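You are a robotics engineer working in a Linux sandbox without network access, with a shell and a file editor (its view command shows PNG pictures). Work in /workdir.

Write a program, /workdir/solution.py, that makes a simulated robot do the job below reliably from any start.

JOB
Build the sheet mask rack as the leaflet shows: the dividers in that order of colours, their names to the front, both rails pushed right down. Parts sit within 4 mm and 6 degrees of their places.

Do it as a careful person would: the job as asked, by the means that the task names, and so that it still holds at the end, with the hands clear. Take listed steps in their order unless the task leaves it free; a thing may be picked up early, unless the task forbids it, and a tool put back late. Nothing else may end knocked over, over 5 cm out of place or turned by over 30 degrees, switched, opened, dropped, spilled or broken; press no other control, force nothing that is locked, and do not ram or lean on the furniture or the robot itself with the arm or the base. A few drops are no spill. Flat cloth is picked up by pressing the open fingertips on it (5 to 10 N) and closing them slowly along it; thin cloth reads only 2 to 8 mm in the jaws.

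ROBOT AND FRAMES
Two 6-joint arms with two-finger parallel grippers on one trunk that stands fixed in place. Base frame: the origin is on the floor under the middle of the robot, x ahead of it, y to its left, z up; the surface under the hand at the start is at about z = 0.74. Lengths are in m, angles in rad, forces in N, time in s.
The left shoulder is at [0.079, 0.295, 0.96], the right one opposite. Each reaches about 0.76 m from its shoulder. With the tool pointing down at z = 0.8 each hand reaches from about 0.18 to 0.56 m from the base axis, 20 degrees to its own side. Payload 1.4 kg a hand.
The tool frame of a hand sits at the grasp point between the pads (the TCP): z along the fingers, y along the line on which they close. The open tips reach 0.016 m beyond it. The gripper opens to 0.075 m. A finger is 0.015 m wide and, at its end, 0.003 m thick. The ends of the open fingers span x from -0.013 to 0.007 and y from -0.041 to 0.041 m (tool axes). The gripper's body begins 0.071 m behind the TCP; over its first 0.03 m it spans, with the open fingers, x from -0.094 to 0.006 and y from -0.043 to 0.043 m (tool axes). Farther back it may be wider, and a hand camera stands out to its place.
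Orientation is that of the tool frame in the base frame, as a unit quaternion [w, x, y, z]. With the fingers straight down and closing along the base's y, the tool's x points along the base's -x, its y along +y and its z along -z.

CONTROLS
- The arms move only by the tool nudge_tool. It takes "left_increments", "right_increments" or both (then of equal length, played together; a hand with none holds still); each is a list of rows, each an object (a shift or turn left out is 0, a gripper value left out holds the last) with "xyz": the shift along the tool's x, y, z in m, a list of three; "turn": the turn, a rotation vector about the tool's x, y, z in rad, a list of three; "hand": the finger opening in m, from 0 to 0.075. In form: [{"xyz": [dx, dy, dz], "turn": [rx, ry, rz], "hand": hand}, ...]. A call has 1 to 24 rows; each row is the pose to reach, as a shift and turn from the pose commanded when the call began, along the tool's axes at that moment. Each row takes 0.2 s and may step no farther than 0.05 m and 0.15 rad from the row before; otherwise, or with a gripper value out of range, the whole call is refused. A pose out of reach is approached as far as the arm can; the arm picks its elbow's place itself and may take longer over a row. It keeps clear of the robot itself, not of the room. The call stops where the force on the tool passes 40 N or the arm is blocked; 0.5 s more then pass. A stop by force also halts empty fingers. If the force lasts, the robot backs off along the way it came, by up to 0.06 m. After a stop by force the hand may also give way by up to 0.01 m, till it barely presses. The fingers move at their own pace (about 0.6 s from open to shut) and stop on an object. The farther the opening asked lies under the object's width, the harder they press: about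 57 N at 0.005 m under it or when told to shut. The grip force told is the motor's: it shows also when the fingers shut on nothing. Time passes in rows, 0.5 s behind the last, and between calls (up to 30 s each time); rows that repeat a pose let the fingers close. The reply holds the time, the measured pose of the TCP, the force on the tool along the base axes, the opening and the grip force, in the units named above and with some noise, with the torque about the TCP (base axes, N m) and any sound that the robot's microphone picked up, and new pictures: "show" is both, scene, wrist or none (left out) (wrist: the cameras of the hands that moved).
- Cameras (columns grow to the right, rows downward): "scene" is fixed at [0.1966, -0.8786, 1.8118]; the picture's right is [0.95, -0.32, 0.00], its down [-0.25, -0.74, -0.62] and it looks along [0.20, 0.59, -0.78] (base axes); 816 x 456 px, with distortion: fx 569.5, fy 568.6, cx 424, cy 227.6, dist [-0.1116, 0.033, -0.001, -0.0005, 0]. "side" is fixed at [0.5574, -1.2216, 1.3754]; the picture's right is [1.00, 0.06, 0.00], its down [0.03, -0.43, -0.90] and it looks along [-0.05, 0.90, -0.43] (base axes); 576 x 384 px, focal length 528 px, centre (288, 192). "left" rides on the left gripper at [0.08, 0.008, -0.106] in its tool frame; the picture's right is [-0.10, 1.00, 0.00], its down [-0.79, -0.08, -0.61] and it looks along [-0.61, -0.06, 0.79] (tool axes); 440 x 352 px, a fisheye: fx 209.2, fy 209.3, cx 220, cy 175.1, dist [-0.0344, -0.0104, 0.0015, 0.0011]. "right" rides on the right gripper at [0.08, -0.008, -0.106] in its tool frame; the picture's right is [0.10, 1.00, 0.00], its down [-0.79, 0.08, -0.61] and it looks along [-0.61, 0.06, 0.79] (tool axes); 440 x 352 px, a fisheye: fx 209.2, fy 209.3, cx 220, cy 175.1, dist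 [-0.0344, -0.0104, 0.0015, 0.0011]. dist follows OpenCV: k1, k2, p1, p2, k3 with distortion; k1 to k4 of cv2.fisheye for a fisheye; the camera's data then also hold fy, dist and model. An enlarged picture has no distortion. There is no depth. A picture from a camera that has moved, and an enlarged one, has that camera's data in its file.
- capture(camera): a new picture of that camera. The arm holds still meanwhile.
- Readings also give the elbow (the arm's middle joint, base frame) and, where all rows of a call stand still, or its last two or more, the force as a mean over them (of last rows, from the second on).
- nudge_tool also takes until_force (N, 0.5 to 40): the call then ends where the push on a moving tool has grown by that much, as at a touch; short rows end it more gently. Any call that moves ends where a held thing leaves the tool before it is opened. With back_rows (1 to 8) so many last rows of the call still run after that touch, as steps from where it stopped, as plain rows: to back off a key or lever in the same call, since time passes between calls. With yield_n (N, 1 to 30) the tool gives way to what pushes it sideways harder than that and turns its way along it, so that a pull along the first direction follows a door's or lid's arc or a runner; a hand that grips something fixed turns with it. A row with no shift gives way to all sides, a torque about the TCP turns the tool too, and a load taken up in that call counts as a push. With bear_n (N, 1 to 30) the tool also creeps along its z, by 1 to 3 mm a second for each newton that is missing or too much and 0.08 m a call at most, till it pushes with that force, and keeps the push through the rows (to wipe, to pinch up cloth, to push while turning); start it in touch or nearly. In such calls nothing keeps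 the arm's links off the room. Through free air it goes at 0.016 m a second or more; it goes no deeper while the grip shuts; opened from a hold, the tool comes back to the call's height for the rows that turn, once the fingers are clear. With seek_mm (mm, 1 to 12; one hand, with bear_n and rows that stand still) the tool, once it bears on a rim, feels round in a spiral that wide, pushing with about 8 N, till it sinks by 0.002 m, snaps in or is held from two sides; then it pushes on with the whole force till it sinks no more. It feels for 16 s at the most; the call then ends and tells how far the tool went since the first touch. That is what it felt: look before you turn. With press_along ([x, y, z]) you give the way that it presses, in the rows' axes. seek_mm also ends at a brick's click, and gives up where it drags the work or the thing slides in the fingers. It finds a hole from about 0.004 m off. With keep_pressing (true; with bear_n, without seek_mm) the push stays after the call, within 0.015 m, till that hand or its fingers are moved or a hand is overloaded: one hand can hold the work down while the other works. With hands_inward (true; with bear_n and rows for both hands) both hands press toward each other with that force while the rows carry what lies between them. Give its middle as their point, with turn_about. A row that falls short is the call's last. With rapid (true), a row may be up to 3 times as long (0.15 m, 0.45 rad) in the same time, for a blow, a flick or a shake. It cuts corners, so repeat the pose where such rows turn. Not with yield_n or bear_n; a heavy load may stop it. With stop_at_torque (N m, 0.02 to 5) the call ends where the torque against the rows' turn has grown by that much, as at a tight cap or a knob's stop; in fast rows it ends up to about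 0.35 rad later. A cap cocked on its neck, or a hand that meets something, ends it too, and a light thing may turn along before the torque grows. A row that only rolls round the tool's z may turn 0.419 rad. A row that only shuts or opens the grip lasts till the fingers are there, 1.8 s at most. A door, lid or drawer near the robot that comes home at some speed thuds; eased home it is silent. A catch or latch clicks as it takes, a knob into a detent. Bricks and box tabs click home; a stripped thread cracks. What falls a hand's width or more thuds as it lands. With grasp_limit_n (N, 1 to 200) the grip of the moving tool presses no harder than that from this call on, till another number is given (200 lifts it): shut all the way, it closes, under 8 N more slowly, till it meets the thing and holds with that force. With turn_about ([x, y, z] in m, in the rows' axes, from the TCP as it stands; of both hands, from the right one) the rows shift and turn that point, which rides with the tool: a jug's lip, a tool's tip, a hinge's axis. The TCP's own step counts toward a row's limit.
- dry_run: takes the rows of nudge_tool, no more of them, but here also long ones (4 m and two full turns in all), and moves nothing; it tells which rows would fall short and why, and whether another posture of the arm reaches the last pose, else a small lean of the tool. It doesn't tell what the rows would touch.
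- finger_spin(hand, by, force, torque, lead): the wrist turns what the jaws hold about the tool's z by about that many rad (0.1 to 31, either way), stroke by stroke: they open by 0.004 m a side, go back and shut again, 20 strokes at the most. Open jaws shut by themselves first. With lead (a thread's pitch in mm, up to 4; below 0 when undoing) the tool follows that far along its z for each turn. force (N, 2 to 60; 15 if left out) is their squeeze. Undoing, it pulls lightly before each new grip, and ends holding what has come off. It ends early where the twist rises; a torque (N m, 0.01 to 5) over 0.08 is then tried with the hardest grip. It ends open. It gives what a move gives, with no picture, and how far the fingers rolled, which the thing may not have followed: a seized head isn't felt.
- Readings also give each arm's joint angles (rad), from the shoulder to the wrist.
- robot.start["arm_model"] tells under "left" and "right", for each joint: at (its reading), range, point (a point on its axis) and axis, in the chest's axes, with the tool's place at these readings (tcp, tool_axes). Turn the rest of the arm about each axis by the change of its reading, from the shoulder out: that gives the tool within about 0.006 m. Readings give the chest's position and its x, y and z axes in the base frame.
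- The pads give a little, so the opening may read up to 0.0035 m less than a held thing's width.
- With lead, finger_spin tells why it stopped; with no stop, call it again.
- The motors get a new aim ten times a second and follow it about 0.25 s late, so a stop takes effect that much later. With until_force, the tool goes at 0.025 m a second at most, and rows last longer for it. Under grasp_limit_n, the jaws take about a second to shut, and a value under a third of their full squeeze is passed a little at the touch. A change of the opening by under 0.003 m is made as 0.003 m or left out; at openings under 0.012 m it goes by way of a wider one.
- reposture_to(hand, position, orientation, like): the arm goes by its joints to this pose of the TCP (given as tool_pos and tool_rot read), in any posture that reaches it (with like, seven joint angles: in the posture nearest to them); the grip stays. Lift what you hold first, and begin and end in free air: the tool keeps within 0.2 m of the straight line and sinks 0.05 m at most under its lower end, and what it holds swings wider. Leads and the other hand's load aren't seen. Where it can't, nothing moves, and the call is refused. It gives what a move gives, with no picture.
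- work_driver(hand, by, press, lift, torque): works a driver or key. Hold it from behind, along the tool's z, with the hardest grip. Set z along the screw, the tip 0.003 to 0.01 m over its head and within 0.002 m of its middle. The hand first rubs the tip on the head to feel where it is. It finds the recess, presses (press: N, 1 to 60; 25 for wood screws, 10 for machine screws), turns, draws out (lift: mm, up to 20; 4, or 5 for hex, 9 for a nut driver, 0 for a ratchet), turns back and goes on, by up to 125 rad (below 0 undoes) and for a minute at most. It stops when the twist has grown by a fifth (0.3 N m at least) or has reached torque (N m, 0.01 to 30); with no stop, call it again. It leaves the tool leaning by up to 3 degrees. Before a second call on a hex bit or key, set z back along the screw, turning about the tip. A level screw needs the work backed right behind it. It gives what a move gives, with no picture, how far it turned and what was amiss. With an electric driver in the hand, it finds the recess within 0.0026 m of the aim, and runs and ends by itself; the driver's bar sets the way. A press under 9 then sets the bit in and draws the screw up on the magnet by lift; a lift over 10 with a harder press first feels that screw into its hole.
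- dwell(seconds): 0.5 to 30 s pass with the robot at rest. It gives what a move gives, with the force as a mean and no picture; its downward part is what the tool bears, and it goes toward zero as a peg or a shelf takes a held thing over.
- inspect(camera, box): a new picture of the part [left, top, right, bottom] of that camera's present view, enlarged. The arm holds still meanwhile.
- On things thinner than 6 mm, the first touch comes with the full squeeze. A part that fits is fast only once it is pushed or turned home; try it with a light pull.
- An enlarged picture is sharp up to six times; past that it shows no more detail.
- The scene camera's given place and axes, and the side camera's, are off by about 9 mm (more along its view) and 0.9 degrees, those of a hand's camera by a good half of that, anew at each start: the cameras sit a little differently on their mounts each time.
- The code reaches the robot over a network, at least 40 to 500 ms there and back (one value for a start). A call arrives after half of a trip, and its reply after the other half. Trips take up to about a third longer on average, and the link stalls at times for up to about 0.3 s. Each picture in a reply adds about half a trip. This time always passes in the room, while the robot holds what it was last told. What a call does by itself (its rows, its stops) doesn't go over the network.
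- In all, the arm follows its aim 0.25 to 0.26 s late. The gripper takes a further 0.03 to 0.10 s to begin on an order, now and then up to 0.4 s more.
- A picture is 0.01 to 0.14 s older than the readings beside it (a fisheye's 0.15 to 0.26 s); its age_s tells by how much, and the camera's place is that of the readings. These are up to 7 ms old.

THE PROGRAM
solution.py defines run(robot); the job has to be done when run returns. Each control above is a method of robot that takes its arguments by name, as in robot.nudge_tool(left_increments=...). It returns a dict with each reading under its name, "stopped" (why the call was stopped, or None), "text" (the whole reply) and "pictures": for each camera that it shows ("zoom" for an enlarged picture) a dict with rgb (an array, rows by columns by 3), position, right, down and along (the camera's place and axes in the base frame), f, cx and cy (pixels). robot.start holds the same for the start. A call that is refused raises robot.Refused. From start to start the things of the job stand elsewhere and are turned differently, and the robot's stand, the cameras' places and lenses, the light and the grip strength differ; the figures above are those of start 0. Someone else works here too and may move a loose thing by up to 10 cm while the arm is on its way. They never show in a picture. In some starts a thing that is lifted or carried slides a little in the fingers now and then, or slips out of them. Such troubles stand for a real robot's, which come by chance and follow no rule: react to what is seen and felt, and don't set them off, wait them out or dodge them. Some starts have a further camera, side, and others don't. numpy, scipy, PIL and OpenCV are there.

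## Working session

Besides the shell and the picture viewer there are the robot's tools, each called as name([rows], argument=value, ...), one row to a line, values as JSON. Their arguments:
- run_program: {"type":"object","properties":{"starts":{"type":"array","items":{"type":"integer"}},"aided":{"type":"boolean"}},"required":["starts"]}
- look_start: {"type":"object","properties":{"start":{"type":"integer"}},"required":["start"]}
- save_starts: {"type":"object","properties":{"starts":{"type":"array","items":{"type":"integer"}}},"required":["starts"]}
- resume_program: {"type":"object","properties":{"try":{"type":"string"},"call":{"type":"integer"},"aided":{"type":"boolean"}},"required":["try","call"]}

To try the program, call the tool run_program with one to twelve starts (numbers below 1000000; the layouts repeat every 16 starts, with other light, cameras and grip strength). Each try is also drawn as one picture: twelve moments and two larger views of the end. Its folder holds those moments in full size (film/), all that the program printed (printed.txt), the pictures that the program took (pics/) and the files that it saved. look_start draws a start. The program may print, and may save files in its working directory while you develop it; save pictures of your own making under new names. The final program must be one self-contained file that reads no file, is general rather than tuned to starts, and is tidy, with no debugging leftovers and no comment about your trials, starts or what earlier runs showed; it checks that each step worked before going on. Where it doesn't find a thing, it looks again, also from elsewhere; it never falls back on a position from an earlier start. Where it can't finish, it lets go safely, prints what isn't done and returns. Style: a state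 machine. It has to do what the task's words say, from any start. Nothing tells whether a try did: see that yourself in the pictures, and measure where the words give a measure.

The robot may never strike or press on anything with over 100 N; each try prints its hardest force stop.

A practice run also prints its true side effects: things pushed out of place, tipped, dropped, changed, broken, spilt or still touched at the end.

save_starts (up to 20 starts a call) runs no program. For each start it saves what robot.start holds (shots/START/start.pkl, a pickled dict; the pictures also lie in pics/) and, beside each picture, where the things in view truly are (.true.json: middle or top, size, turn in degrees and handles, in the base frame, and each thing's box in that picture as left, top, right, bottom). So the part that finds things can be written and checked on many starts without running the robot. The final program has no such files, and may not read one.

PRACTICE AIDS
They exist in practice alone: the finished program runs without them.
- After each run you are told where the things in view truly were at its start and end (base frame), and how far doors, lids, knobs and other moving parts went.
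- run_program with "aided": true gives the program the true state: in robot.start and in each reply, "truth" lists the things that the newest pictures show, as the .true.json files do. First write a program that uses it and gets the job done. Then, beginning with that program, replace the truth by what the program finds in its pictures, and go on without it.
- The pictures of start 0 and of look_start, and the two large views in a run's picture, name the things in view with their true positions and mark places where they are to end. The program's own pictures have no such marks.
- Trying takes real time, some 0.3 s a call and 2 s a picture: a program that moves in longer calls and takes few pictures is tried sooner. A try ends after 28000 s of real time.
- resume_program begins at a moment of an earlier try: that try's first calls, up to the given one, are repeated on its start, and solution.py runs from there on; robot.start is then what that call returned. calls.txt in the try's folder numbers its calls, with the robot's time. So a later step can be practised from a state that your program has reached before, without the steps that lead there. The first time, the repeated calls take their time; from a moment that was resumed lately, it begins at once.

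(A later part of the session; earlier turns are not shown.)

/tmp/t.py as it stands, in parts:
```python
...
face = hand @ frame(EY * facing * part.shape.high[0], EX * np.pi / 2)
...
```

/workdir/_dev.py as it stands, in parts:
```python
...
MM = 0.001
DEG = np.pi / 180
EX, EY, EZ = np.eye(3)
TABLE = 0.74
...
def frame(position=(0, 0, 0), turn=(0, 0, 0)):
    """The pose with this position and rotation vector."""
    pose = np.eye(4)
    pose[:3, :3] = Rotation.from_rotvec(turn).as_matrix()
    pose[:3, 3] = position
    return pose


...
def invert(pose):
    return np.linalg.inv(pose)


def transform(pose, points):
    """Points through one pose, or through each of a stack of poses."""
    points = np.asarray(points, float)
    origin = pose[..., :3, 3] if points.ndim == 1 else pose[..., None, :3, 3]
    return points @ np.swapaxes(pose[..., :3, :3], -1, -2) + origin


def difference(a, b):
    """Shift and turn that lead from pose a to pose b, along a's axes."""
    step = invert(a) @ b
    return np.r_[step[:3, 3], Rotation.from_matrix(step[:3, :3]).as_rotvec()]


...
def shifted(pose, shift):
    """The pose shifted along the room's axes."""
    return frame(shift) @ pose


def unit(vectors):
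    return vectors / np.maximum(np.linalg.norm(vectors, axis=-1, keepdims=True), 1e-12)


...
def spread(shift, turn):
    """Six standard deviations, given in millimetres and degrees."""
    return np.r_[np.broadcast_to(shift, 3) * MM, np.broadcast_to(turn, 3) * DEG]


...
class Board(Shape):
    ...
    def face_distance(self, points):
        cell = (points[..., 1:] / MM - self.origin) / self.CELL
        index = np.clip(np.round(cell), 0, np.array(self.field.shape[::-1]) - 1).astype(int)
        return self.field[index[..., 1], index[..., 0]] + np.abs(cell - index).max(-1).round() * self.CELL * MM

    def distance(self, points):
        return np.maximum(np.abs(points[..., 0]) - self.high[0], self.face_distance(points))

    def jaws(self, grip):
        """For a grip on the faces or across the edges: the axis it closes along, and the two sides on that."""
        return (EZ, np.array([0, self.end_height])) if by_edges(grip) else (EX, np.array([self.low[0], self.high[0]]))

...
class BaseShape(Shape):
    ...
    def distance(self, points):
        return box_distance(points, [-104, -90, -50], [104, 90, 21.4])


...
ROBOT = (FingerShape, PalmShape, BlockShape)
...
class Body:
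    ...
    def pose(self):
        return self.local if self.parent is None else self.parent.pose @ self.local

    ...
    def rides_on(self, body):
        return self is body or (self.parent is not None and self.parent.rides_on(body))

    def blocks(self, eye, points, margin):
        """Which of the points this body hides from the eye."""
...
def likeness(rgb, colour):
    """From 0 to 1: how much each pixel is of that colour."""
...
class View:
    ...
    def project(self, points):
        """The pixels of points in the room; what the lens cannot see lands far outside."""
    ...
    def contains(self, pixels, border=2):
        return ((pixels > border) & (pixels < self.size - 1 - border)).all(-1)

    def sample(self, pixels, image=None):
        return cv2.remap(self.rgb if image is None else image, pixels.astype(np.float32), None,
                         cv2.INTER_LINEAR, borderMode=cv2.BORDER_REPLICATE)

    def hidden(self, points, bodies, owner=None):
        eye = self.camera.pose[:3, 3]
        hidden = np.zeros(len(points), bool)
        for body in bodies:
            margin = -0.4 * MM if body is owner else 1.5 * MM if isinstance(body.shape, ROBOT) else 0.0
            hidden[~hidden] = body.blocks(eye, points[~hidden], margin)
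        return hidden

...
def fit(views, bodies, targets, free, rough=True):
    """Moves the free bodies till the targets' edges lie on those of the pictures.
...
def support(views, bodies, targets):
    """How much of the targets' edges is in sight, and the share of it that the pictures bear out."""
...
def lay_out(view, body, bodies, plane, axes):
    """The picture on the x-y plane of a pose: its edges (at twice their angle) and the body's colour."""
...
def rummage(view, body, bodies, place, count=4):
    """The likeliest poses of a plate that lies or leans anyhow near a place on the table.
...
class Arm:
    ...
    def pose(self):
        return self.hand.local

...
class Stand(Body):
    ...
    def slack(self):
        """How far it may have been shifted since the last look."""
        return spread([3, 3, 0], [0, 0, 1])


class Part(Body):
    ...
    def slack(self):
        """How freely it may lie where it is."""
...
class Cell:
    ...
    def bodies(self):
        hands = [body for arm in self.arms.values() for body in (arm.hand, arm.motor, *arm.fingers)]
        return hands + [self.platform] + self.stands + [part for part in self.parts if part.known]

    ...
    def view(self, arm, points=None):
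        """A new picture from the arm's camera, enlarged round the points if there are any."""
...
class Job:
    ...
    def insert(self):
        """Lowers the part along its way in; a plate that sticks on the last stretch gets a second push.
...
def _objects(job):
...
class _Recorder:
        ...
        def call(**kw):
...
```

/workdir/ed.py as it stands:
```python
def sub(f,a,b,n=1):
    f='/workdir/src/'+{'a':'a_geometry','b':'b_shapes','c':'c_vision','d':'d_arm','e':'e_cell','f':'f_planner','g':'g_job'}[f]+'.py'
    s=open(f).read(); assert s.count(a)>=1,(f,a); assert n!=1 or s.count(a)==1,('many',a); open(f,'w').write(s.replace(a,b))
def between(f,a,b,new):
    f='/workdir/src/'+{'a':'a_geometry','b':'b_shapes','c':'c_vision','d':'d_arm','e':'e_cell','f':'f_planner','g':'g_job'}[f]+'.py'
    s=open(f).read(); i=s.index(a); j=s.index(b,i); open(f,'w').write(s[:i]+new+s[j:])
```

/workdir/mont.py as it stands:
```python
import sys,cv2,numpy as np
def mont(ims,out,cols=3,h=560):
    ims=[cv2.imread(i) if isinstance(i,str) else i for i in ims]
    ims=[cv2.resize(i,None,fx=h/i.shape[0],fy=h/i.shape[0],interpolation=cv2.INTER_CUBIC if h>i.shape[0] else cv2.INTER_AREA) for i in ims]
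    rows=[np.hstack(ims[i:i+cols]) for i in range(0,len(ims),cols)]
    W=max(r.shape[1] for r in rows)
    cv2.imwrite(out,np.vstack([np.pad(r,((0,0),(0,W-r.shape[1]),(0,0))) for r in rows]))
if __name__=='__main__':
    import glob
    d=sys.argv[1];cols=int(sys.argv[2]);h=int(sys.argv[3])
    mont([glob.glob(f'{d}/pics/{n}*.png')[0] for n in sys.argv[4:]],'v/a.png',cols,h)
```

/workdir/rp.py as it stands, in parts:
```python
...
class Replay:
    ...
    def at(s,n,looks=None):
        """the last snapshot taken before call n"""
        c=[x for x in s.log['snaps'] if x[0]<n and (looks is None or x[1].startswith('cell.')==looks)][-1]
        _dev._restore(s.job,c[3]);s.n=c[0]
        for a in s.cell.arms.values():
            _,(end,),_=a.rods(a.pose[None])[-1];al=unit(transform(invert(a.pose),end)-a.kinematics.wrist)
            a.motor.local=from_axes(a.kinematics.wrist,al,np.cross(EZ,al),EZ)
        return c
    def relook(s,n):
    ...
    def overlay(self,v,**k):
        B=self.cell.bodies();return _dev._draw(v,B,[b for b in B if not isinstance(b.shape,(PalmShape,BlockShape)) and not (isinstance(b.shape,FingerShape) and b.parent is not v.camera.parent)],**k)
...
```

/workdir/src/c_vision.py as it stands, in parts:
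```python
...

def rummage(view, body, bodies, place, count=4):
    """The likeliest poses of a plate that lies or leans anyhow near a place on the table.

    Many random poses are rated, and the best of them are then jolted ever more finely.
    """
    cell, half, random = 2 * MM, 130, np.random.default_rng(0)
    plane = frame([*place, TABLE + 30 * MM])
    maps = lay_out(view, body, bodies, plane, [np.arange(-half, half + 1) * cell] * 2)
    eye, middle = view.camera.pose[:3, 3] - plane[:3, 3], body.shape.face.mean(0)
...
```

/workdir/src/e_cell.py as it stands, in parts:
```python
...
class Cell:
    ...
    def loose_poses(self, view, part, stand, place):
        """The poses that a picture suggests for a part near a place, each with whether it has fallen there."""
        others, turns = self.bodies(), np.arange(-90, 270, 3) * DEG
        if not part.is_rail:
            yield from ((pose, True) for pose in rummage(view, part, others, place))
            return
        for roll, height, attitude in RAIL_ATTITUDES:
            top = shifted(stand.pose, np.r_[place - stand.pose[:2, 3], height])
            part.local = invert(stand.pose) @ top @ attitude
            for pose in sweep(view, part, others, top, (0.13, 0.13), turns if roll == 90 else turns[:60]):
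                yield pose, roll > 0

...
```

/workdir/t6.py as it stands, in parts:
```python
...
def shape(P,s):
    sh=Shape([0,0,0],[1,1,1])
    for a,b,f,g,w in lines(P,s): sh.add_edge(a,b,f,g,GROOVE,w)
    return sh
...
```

View /workdir/v/a.png

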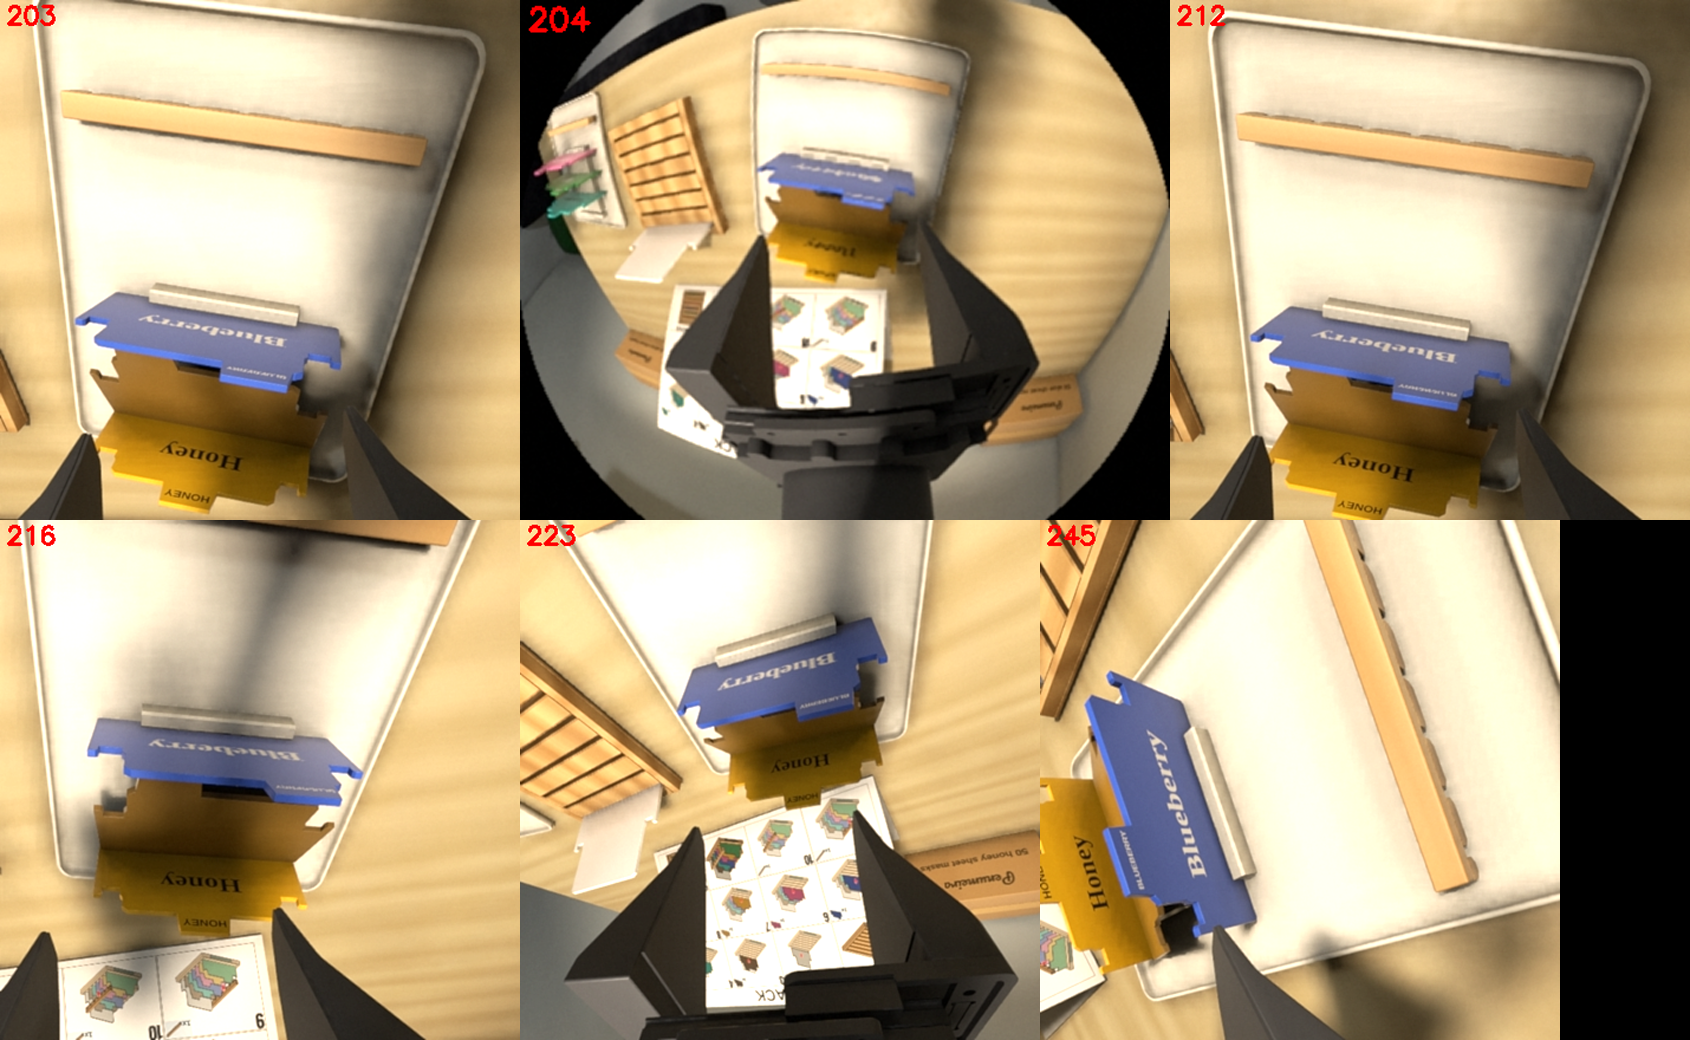

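```bash
cd /workdir && python3 - <<'E'
from ed import *
between('c','def lay_out','    dx, dy = (cv2.Sobel','''def lay_out(view, body, bodies, plane, axes):
    """The picture on the x-y plane of a pose: its edges (at twice their angle) and the body's colour.

    It is blank where the robot is in the way, and where a known part shows its own colour.
    """
    grid = transform(plane, np.stack([*np.meshgrid(*axes), np.zeros((len(axes[1]), len(axes[0])))], -1))
    pixels = view.project(grid)
    rgb, seen = view.sample(pixels), view.contains(pixels)
    seen[seen] = ~view.hidden(grid[seen], [other for other in bodies if isinstance(other.shape, ROBOT)])
    beyond = 1.25 * grid - 0.25 * view.camera.pose[:3, 3]
    for other in bodies:
        if isinstance(other.shape, Board) and not other.rides_on(body):
            alike = seen & (likeness(rgb, other.colour) > likeness(rgb, body.colour))
            seen[alike] = ~other.blocks(view.camera.pose[:3, 3], beyond[alike], 2 * MM)
    seen = cv2.erode(seen.astype(np.float32), np.ones((3, 3)))
''')
E
sed -n '/RETRIEVE/,$p' runs/038_start102/trace.txt | cut -c1-150 | head -14; grep -B3 -m1 RETRIEVE runs/038_start102/trace.txt | cut -c1-150
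cat > t60.py <<'E'
"""t60.py RUN:call:call.. rummage candidates drawn on the fisheye"""
from rp import *
import _dev
ims=[]
for a in sys.argv[1:]:
    R=Replay(a.split(':')[0])
    for n in map(int,a.split(':')[1:]):
        c=R.at(n,True);O=_dev._objects(R.job);assert c[1]=='cell.find_loose',c[1]
        A,k=c[2];arm,part,stand=[O[x[1]] for x in A[:3]];cell=R.cell
        v=cell.view(arm);part.known=False;part.parent=stand;others=cell.bodies();t0=time.time()
        poses=rummage(v,part,others,A[3])
        T=[t for k in range(c[0]-2,c[0]+2) for t in R.log['calls'][k][2].get('truth') or [] if t['name']==part.name]
        print(a[:12],n,'%.0fs'%(time.time()-t0),T[-1]['centre'] if T else None)
        im=cv2.resize(np.clip(v.rgb[:,:,::-1]*1.4,0,255).astype(np.uint8),None,fx=4,fy=4,interpolation=cv2.INTER_CUBIC)
        for p,col in list(zip(poses,[(0,255,0),(0,255,255),(0,0,255),(255,0,255)]))[::-1]:
            px=v.project(transform(p,np.insert(part.shape.outline,0,0,1)*MM));cv2.polylines(im,[((px+.5)*4).astype(np.int32)],True,col,1,cv2.LINE_AA)
        for p in poses: print('    ',(transform(p,(part.shape.low+part.shape.high)/2)/MM).round(),p[2,:3],'pen %.0f'%(min(o.distance(transform(p,part.shape.face)).min() for o in others)/MM))
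        m=np.clip(v.project(np.r_[A[3],.79]),[95,95],[345,255]).astype(int)*4
        ims.append(im[m[1]-380:m[1]+380,m[0]-380:m[0]+380])
mont(ims,'/workdir/v/a.png',3,560)
E
python3 t60.py 038_start102:204:217:239:261:285
```

```text
640 t1219 cpu475 RETRIEVE olive divider right 
640 t1219 cpu477 PICK olive divider right y-30 z76 h+1 l-30
      643 look FAIL [r 60 0.20]
      644 look FAIL [r 60 0.21]
pick: the olive divider is not where it was
dev: gave up
      635 look ok Ltray 1.2/0.2 Lhand 1.4/1.0 [l 270 0.88]
      640 find_loose ok at [430.56  -2.35 808.51] up [ 0.24 -0.75  0.61] [l 89 0.81]
640 t1219 cpu475 NEXT_PART olive divider right 
640 t1219 cpu475 RETRIEVE olive divider right 
038_start102 204 8s [0.533, 0.157, 0.795]
     [449.  61. 794.] [ 0.14 -0.11 -0.98] pen 1
     [440.  76. 814.] [ 0.09 -0.21 -0.97] pen 15
     [431.  79. 821.] [ 0.05  0.02 -1.  ] pen 12
     [448.  70. 797.] [-0.22  0.01 -0.98] pen 9
038_start102 217 8s [0.533, 0.157, 0.795]
     [406. -27. 850.] [ 0.35 -0.63  0.69] pen 12
     [441.  44. 792.] [ 0.38 -0.12 -0.92] pen 5
     [412. -26. 830.] [-0.24  0.49  0.84] pen 4
     [410. -26. 856.] [-0.17  0.81  0.56] pen 12
038_start102 239 8s [0.533, 0.157, 0.795]
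     [426.  72. 810.] [ 0.11 -0.11 -0.99] pen 13
     [449.  69. 815.] [-0.03  0.11 -0.99] pen 14
     [443.  66. 811.] [-0.08  0.36 -0.93] pen 10
     [439.  68. 791.] [-0.26 -0.16 -0.95] pen 2
038_start102 261 7s [0.533, 0.157, 0.795]
     [401. -12. 855.] [ 0.22 -0.66  0.72] pen 16
     [407. -25. 837.] [-0.33  0.63  0.7 ] pen 8
     [448. -33. 822.] [-0.76 -0.43  0.48] pen 16
     [415. -21. 842.] [-0.14  0.71  0.69] pen 1
038_start102 285 6s [0.533, 0.157, 0.795]
     [313. 270. 803.] [ 0.64  0.08 -0.77] pen 19
     [315. 297. 813.] [ 0.59 -0.47 -0.66] pen 21
     [315. 274. 792.] [ 0.67 -0.1  -0.74] pen 12
     [312. 242. 791.] [ 0.61 -0.05 -0.79] pen 11
```

```bash
cd /workdir && cat > t61.py <<'E'
from rp import *
import _dev
R=Replay('038_start102');ims=[]
for n in (203,216,223,238):
    name,res,views=R.relook(n);cell=R.cell;part=cell.plates[1];tray=cell.trays['left'];v=views[-1]
    part.known=False;others=cell.bodies();part.parent=tray;part.fallen=True
    best=(-1e9,)
    for lean in (-35,-45,-55):
      for dy in (-8,0,8):
        part.local=frame([100*MM,dy*MM,20*MM],EY*lean*DEG)
        for s in (4,2,1): fit([v],others,[part],{part:s*part.slack()})
        seen,share=support([v],others,[part]);best=max(best,(seen*(4*share-3),seen,share,part.local),key=lambda x:x[0])
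    part.local=best[3];part.known=True
    print(n,bool(res),best[:3],difference(np.eye(4),part.local)/spread(1,1),transform(part.pose,[0,0,.0575]))
    ims.append(R.overlay(v))
mont(ims,'/workdir/v/a.png',2,760)
E
python3 t61.py
```

```text
203 False (np.float64(26.750729630446177), np.float64(45.95219785815307), np.float64(0.8955356374521046)) [103.2    2.01  17.55  -0.22 -53.02  -0.05] [0.54 0.16 0.79]
216 True (np.float64(73.01372036848538), np.float64(85.02604690102353), np.float64(0.9646804509607468)) [103.3    1.3   18.76  -0.71 -52.55   0.03] [0.53 0.16 0.79]
223 True (np.float64(-3.8103042164120673), np.float64(55.35524074798232), np.float64(0.7327915832135959)) [101.13   1.56  17.65   0.22 -50.38   0.42] [0.53 0.16 0.79]
238 True (np.float64(17.59152077015138), np.float64(46.95779618281287), np.float64(0.8436560177444512)) [104.09   1.56  18.78   0.1  -54.03   0.02] [0.53 0.16 0.79]
```

View /workdir/v/a.png

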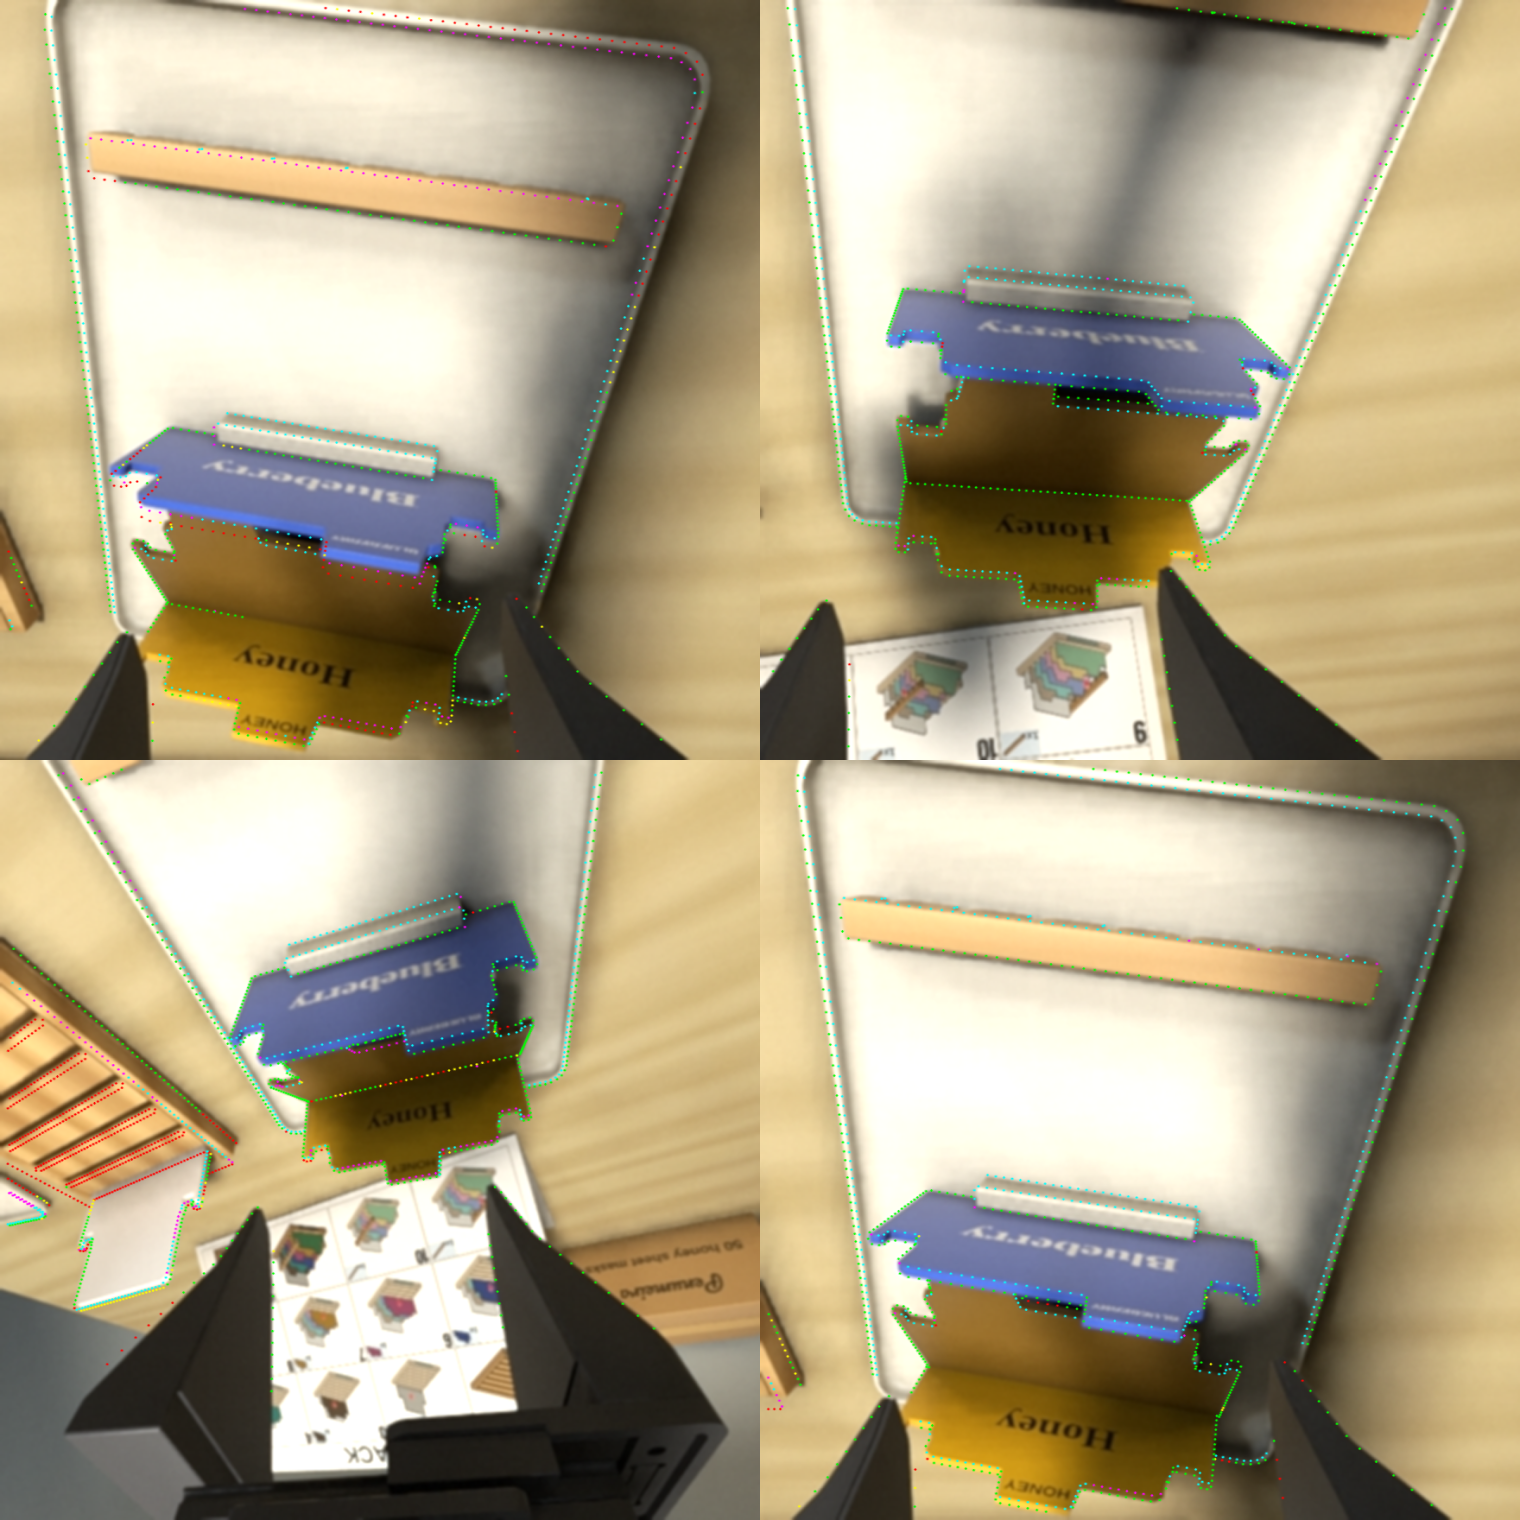

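```bash
cd /workdir && python3 - <<'E'
from ed import *
s=open('/workdir/src/c_vision.py').read()
i=s.index('def rummage')
s=s[:i]+'''def rummage(view, body, bodies, place, count=8):
    """The likeliest poses of a plate that lies or leans anyhow near a place (a pose on the table).

    Many random poses are rated, half of them about square to the place; the best are then jolted
    ever more finely. Both the lower and the upper half of the plate have to rest on something.
    """
    cell, half, random = 2 * MM, 130, np.random.default_rng(0)
    plane, axis = shifted(place, EZ * 30 * MM), np.arange(-half, half + 1) * cell
    maps = lay_out(view, body, bodies, plane, [axis, axis])
    eye, middle = transform(invert(plane), view.camera.pose[:3, 3]), body.shape.face.mean(0)
    rim = body.shape.edges[body.shape.edges[:, 6] > 0.9][::3]
    points = np.vstack([rim[:, :3], rim[:, :3] + rim[:, 3:6] / 2, body.shape.face[::5]]) - middle
    room = transform(place, np.stack(np.meshgrid(axis[::2], axis[::2], axis[half:-50:2], indexing="ij"), -1))
    gaps = np.minimum.reduce([room[..., 2] - TABLE] + [other.distance(room) for other in bodies if not isinstance(other.shape, ROBOT)])

    def poses_of(trials):
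        """Trials hold x, y, the height of the lowest point and a quaternion."""
        poses = np.tile(np.eye(4), (len(trials), 1, 1))
        poses[:, :3, :3] = Rotation.from_quat(trials[:, 3:]).as_matrix()
        lowest = (poses[:, 2, :3] @ points[:len(rim)].T).min(1)
        poses[:, :3, 3] = np.c_[trials[:, :2], np.clip(trials[:, 2], 0, BaseShape.TOP) - lowest + TABLE - plane[2, 3]]
        return poses

    def rated(trials, blurred):
        poses = poses_of(trials)
        placed = transform(poses, points)
        rays = placed - eye
        spots = (eye[:2] - rays[..., :2] * eye[2] / rays[..., 2:]) / cell + half
        found = cv2.remap(blurred, spots.astype(np.float32), None, cv2.INTER_LINEAR)
        steps = (spots[:, len(rim):2 * len(rim)] - spots[:, :len(rim)]) @ [1, 1j]
        edges = -(np.conj(steps ** 2) / (np.abs(steps) + 1e-9) * (found[:, :len(rim), :2] @ [1, 1j])).real.mean(1)
        facing = np.abs((poses[:, :3, 0] * unit(rays[:, -1])).sum(1))
        cells = ((placed[:, len(rim):] / cell + [half + 1, half + 1, 16]) / 2).astype(int)
        gap = gaps.ravel()[np.ravel_multi_index(np.moveaxis(cells, -1, 0), gaps.shape, mode="clip")]
        upper = placed[:, len(rim):, 2] > poses[:, 2:3, 3]
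        afloat = np.maximum(*(np.where(side, gap, 1).min(1) for side in (upper, ~upper))) / (15 * MM)
        doubt = np.maximum(afloat, 0) ** 2 + (np.minimum(gap.min(1), 0) / (10 * MM)) ** 2 + (trials[:, :2] ** 2).sum(1) / 0.15 ** 2
        return (edges + 0.3 * found[:, 2 * len(rim):, 2].mean(1)) * np.minimum(facing / 0.6, 1) / (1 + doubt)

    square = Rotation.from_euler("ZYX", random.normal(0, [10, 60, 6], (100000, 3)), degrees=True).as_quat()
    trials = np.c_[random.normal([0, 0, 0.012], [0.06, 0.06, 0.01], (300000, 3)), unit(np.vstack([square, random.normal(size=(200000, 4))]))]
    blurred = cv2.GaussianBlur(maps, (0, 0), 3.5)
    scores = np.concatenate([rated(some, blurred) for some in np.split(trials, 30)])
    for size in np.geomspace(3.5, 0.8, 16):
        blurred = cv2.GaussianBlur(maps, (0, 0), size)
        trials = trials[np.argsort(-scores)[:int(300 * size)], None]
        trials = trials + random.normal(size=(len(trials), 16, 7)) * size * np.r_[[1 * MM] * 3, [0.008] * 4] * (np.arange(16) > 0)[:, None]
        scores = rated(trials.reshape(-1, 7), blurred).reshape(len(trials), -1)
        trials, scores = trials[np.arange(len(trials)), scores.argmax(1)], scores.max(1)
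    best = []
    for pose in plane @ poses_of(trials[np.argsort(-scores)]) @ frame(-middle):
        if all(np.abs(transform(pose, rim[:, :3]) - transform(other, rim[:, :3])).max() > 25 * MM for other in best):
            best.append(pose)
    return best[:count]
'''
open('/workdir/src/c_vision.py','w').write(s)
sub('e',"rummage(view, part, others, place))","rummage(view, part, others, shifted(stand.pose, np.r_[place - stand.pose[:2, 3], 0])))")
s=open('t60.py').read().replace("poses=rummage(v,part,others,A[3])","place=R.job.lost_at[part];poses=rummage(v,part,others,shifted(stand.pose,np.r_[place-stand.pose[:2,3],0]))").replace("np.r_[A[3],.79]","np.r_[place,.79]").replace("for p in poses: print","for p in poses[:4]: print")
open('t60.py','w').write(s)
E
python3 t60.py 038_start102:204:217:239:261:285
```

```text
038_start102 204 10s [0.533, 0.157, 0.795]
     [546. 170. 818.] [-0.65  0.4  -0.64] pen -2
     [560. 155. 807.] [ 0.46 -0.3  -0.84] pen -1
     [549. 167. 815.] [ 0.49 -0.46 -0.74] pen -1
     [532. 122. 810.] [ 0.83 -0.42  0.36] pen -2
038_start102 217 9s [0.533, 0.157, 0.795]
     [527. 122. 825.] [ 0.55  0.46 -0.7 ] pen -2
     [557. 136. 795.] [ 0.85  0.11 -0.52] pen -2
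     [552. 122. 799.] [ 0.66  0.41 -0.63] pen -2
     [538. 117. 813.] [-0.59 -0.43 -0.68] pen 1
038_start102 239 9s [0.533, 0.157, 0.795]
     [529. 144. 822.] [-0.59  0.43 -0.68] pen -2
     [552. 152. 804.] [ 0.4  -0.25 -0.88] pen 2
     [537. 167. 815.] [-0.74  0.37 -0.56] pen -2
     [533. 141. 819.] [ 0.45 -0.53 -0.72] pen -2
038_start102 261 8s [0.533, 0.157, 0.795]
     [538. 133. 813.] [ 0.39 -0.39 -0.83] pen -0
     [534. 133. 813.] [-0.61  0.26 -0.75] pen 3
     [526. 130. 824.] [ 0.24 -0.57 -0.79] pen -2
     [548. 145. 800.] [ 0.54 -0.15 -0.83] pen -2
038_start102 285 8s [0.533, 0.157, 0.795]
     [560. 139. 829.] [-0.51  0.4   0.76] pen -0
     [567. 138. 828.] [ 0.59 -0.44  0.68] pen -1
     [556. 140. 837.] [ 0.6  -0.52  0.61] pen -1
     [545. 140. 848.] [-0.36  0.58  0.73] pen 2
```

```bash
cd /workdir && cat > t62.py <<'E'
from rp import *
import _dev
R=Replay('038_start102');ims=[]
for n in (204,217,261):
    c=R.at(n,True);O=_dev._objects(R.job)
    A,k=c[2];arm,part,stand=[O[x[1]] for x in A[:3]];cell=R.cell
    v=cell.view(arm);part.known=False;others=cell.bodies();place=R.job.lost_at[part]
    plane=shifted(stand.pose,np.r_[place-stand.pose[:2,3],.03]);axis=np.arange(-70,71)*2*MM
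    maps=lay_out(v,part,others,plane,[axis,axis])
    true=stand.pose@frame([103*MM,1.5*MM,18*MM],EY*-53*DEG)
    eye=transform(invert(plane),v.camera.pose[:3,3]);rays=transform(invert(plane)@true,np.insert(part.shape.outline,0,0,1)*MM)-eye
    spots=(eye[:2]-rays[:,:2]*eye[2]/rays[:,2:])/.002+70
    grid = transform(plane, np.stack([*np.meshgrid(axis,axis), np.zeros((141,141))], -1))
    for im in (v.sample(v.project(grid))[:,:,::-1]*1.4,np.dstack([np.hypot(maps[...,0],maps[...,1])*255]*3),np.dstack([(maps[...,2]+.3)*255]*3)):
        im=cv2.resize(np.clip(im,0,255).astype(np.uint8),None,fx=4,fy=4,interpolation=cv2.INTER_NEAREST)
        cv2.polylines(im,[((spots+.5)*4).astype(np.int32)],True,(0,0,255),1,cv2.LINE_AA);ims.append(im)
mont(ims,'/workdir/v/a.png',3,450)
E
python3 t62.py
```

```text
(no output)
```

View /workdir/v/a.png

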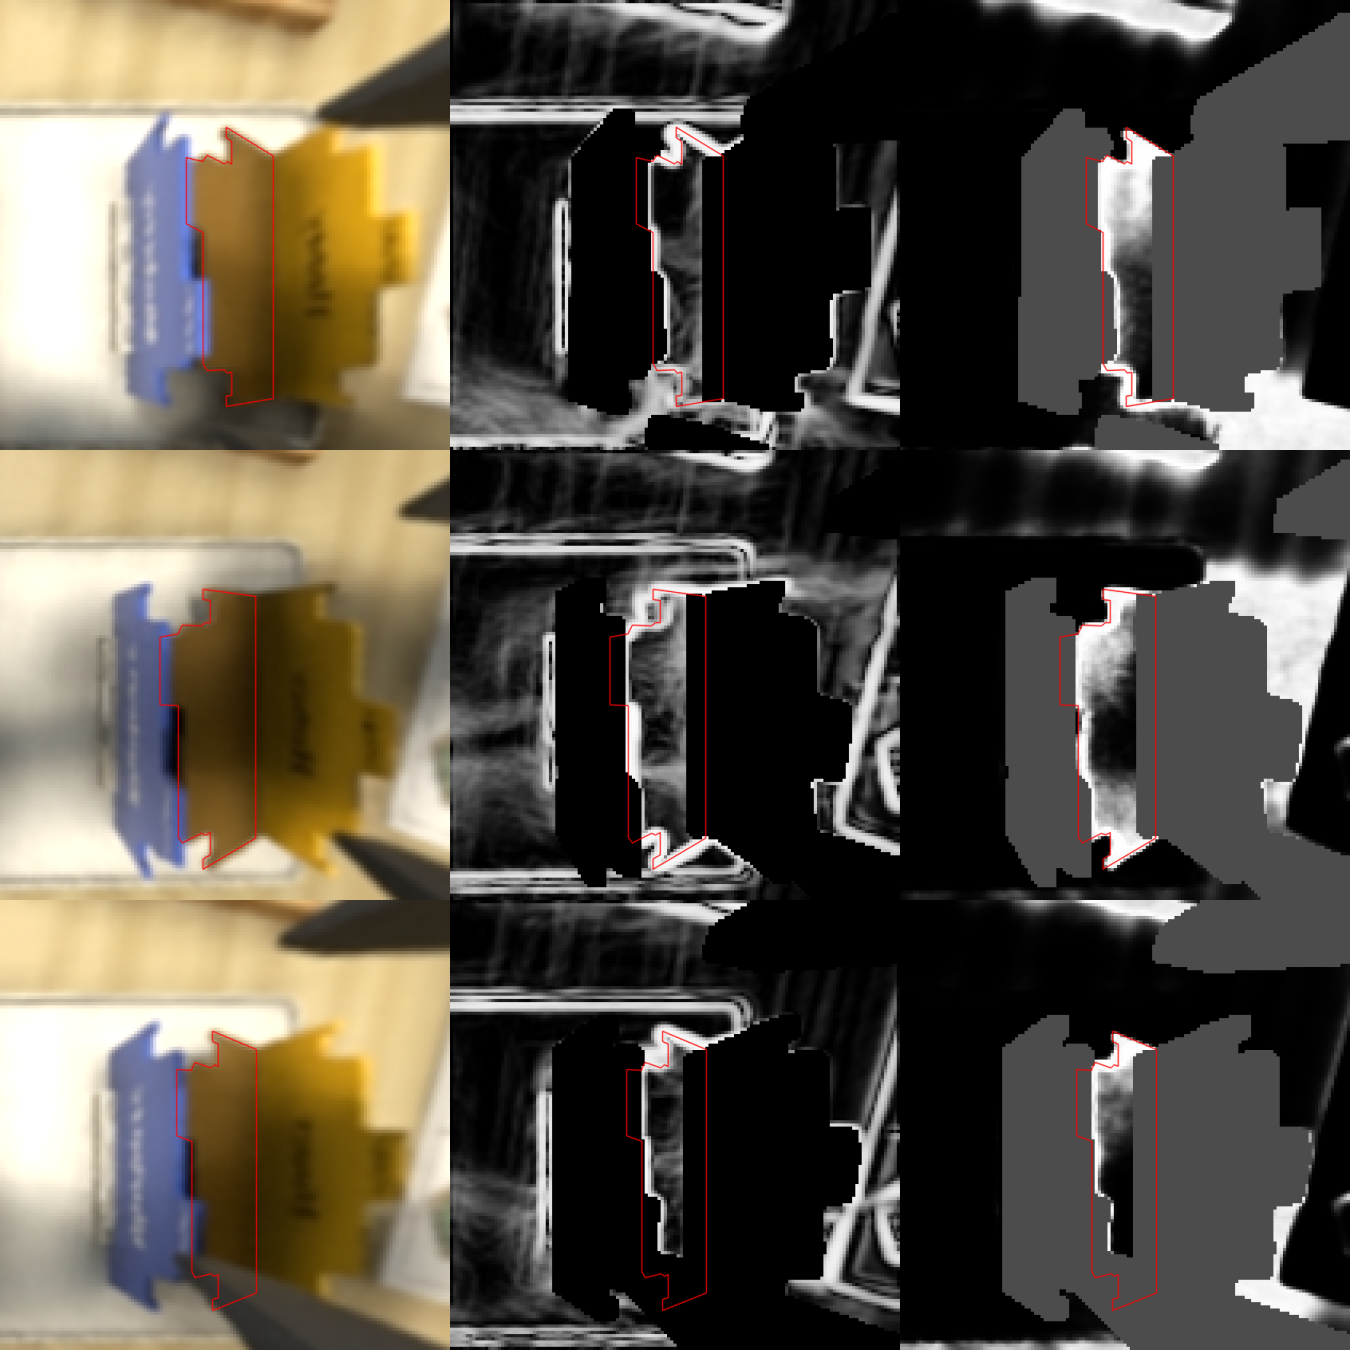

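```bash
cd /workdir && python3 - <<'E'
from ed import *
sub('c','''        doubt = np.maximum(afloat, 0) ** 2 + (np.minimum(gap.min(1), 0) / (10 * MM)) ** 2 + (trials[:, :2] ** 2).sum(1) / 0.15 ** 2
''','''        sunk = np.maximum.reduce([-gap.min(1), np.zeros(len(gap))] + [
            board.shape.pierced_by(transform(invert(board.pose) @ plane, placed[:, len(rim)::2])) for board in boards])
        doubt = np.maximum(afloat, 0) ** 2 + (sunk / (10 * MM)) ** 2 + (trials[:, :2] ** 2).sum(1) / 0.15 ** 2
''')
sub('c','''    def poses_of(trials):''','''    boards = [other for other in bodies if isinstance(other.shape, Board) and other.distance(plane[:3, 3]) < 0.15]

    def poses_of(trials):''')
sub('b','''    def jaws(self, grip):''','''    def pierced_by(self, points):
        """For each set of points of a flat thing, how far that sticks through this one."""
        depths = points[..., 0] * (self.face_distance(points) < 0)
        return np.minimum(depths.max(-1), -depths.min(-1))

    def jaws(self, grip):''')
E
python3 t60.py 038_start102:204:217:239:261:285
```

```text
038_start102 204 15s [0.533, 0.157, 0.795]
     [557. 156. 811.] [ 0.42 -0.3  -0.85] pen 2
     [550. 159. 814.] [-0.72  0.28 -0.63] pen 0
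     [534. 175. 833.] [-0.21  0.58 -0.78] pen 5
     [584. 169. 842.] [ 0.52 -0.79  0.31] pen 0
038_start102 217 12s [0.533, 0.157, 0.795]
     [527. 122. 824.] [ 0.54  0.46 -0.7 ] pen -2
     [545. 123. 813.] [ 0.35  0.31 -0.89] pen -1
     [546. 136. 806.] [ 0.56  0.05 -0.82] pen -2
     [553. 136. 829.] [-0.5  -0.86 -0.05] pen 5
038_start102 239 12s [0.533, 0.157, 0.795]
     [550. 153. 807.] [ 0.37 -0.31 -0.88] pen 2
     [541. 154. 809.] [-0.64  0.14 -0.76] pen 0
     [535. 147. 818.] [ 0.41 -0.47 -0.78] pen 0
     [527. 147. 825.] [-0.42  0.5  -0.76] pen -0
038_start102 261 12s [0.533, 0.157, 0.795]
     [531. 136. 819.] [ 0.33 -0.45 -0.83] pen -0
     [526. 137. 821.] [-0.49  0.4  -0.77] pen 3
     [551. 129. 810.] [ 0.16 -0.35 -0.92] pen 2
     [544. 148. 804.] [ 0.49 -0.22 -0.85] pen 3
038_start102 285 12s [0.533, 0.157, 0.795]
     [568. 138. 827.] [ 0.55 -0.4   0.73] pen -1
     [552. 141. 835.] [ 0.63 -0.5   0.59] pen -1
     [569. 151. 811.] [ 0.26 -0.05  0.96] pen -1
     [560. 137. 830.] [ 0.49  0.85 -0.19] pen -1
```

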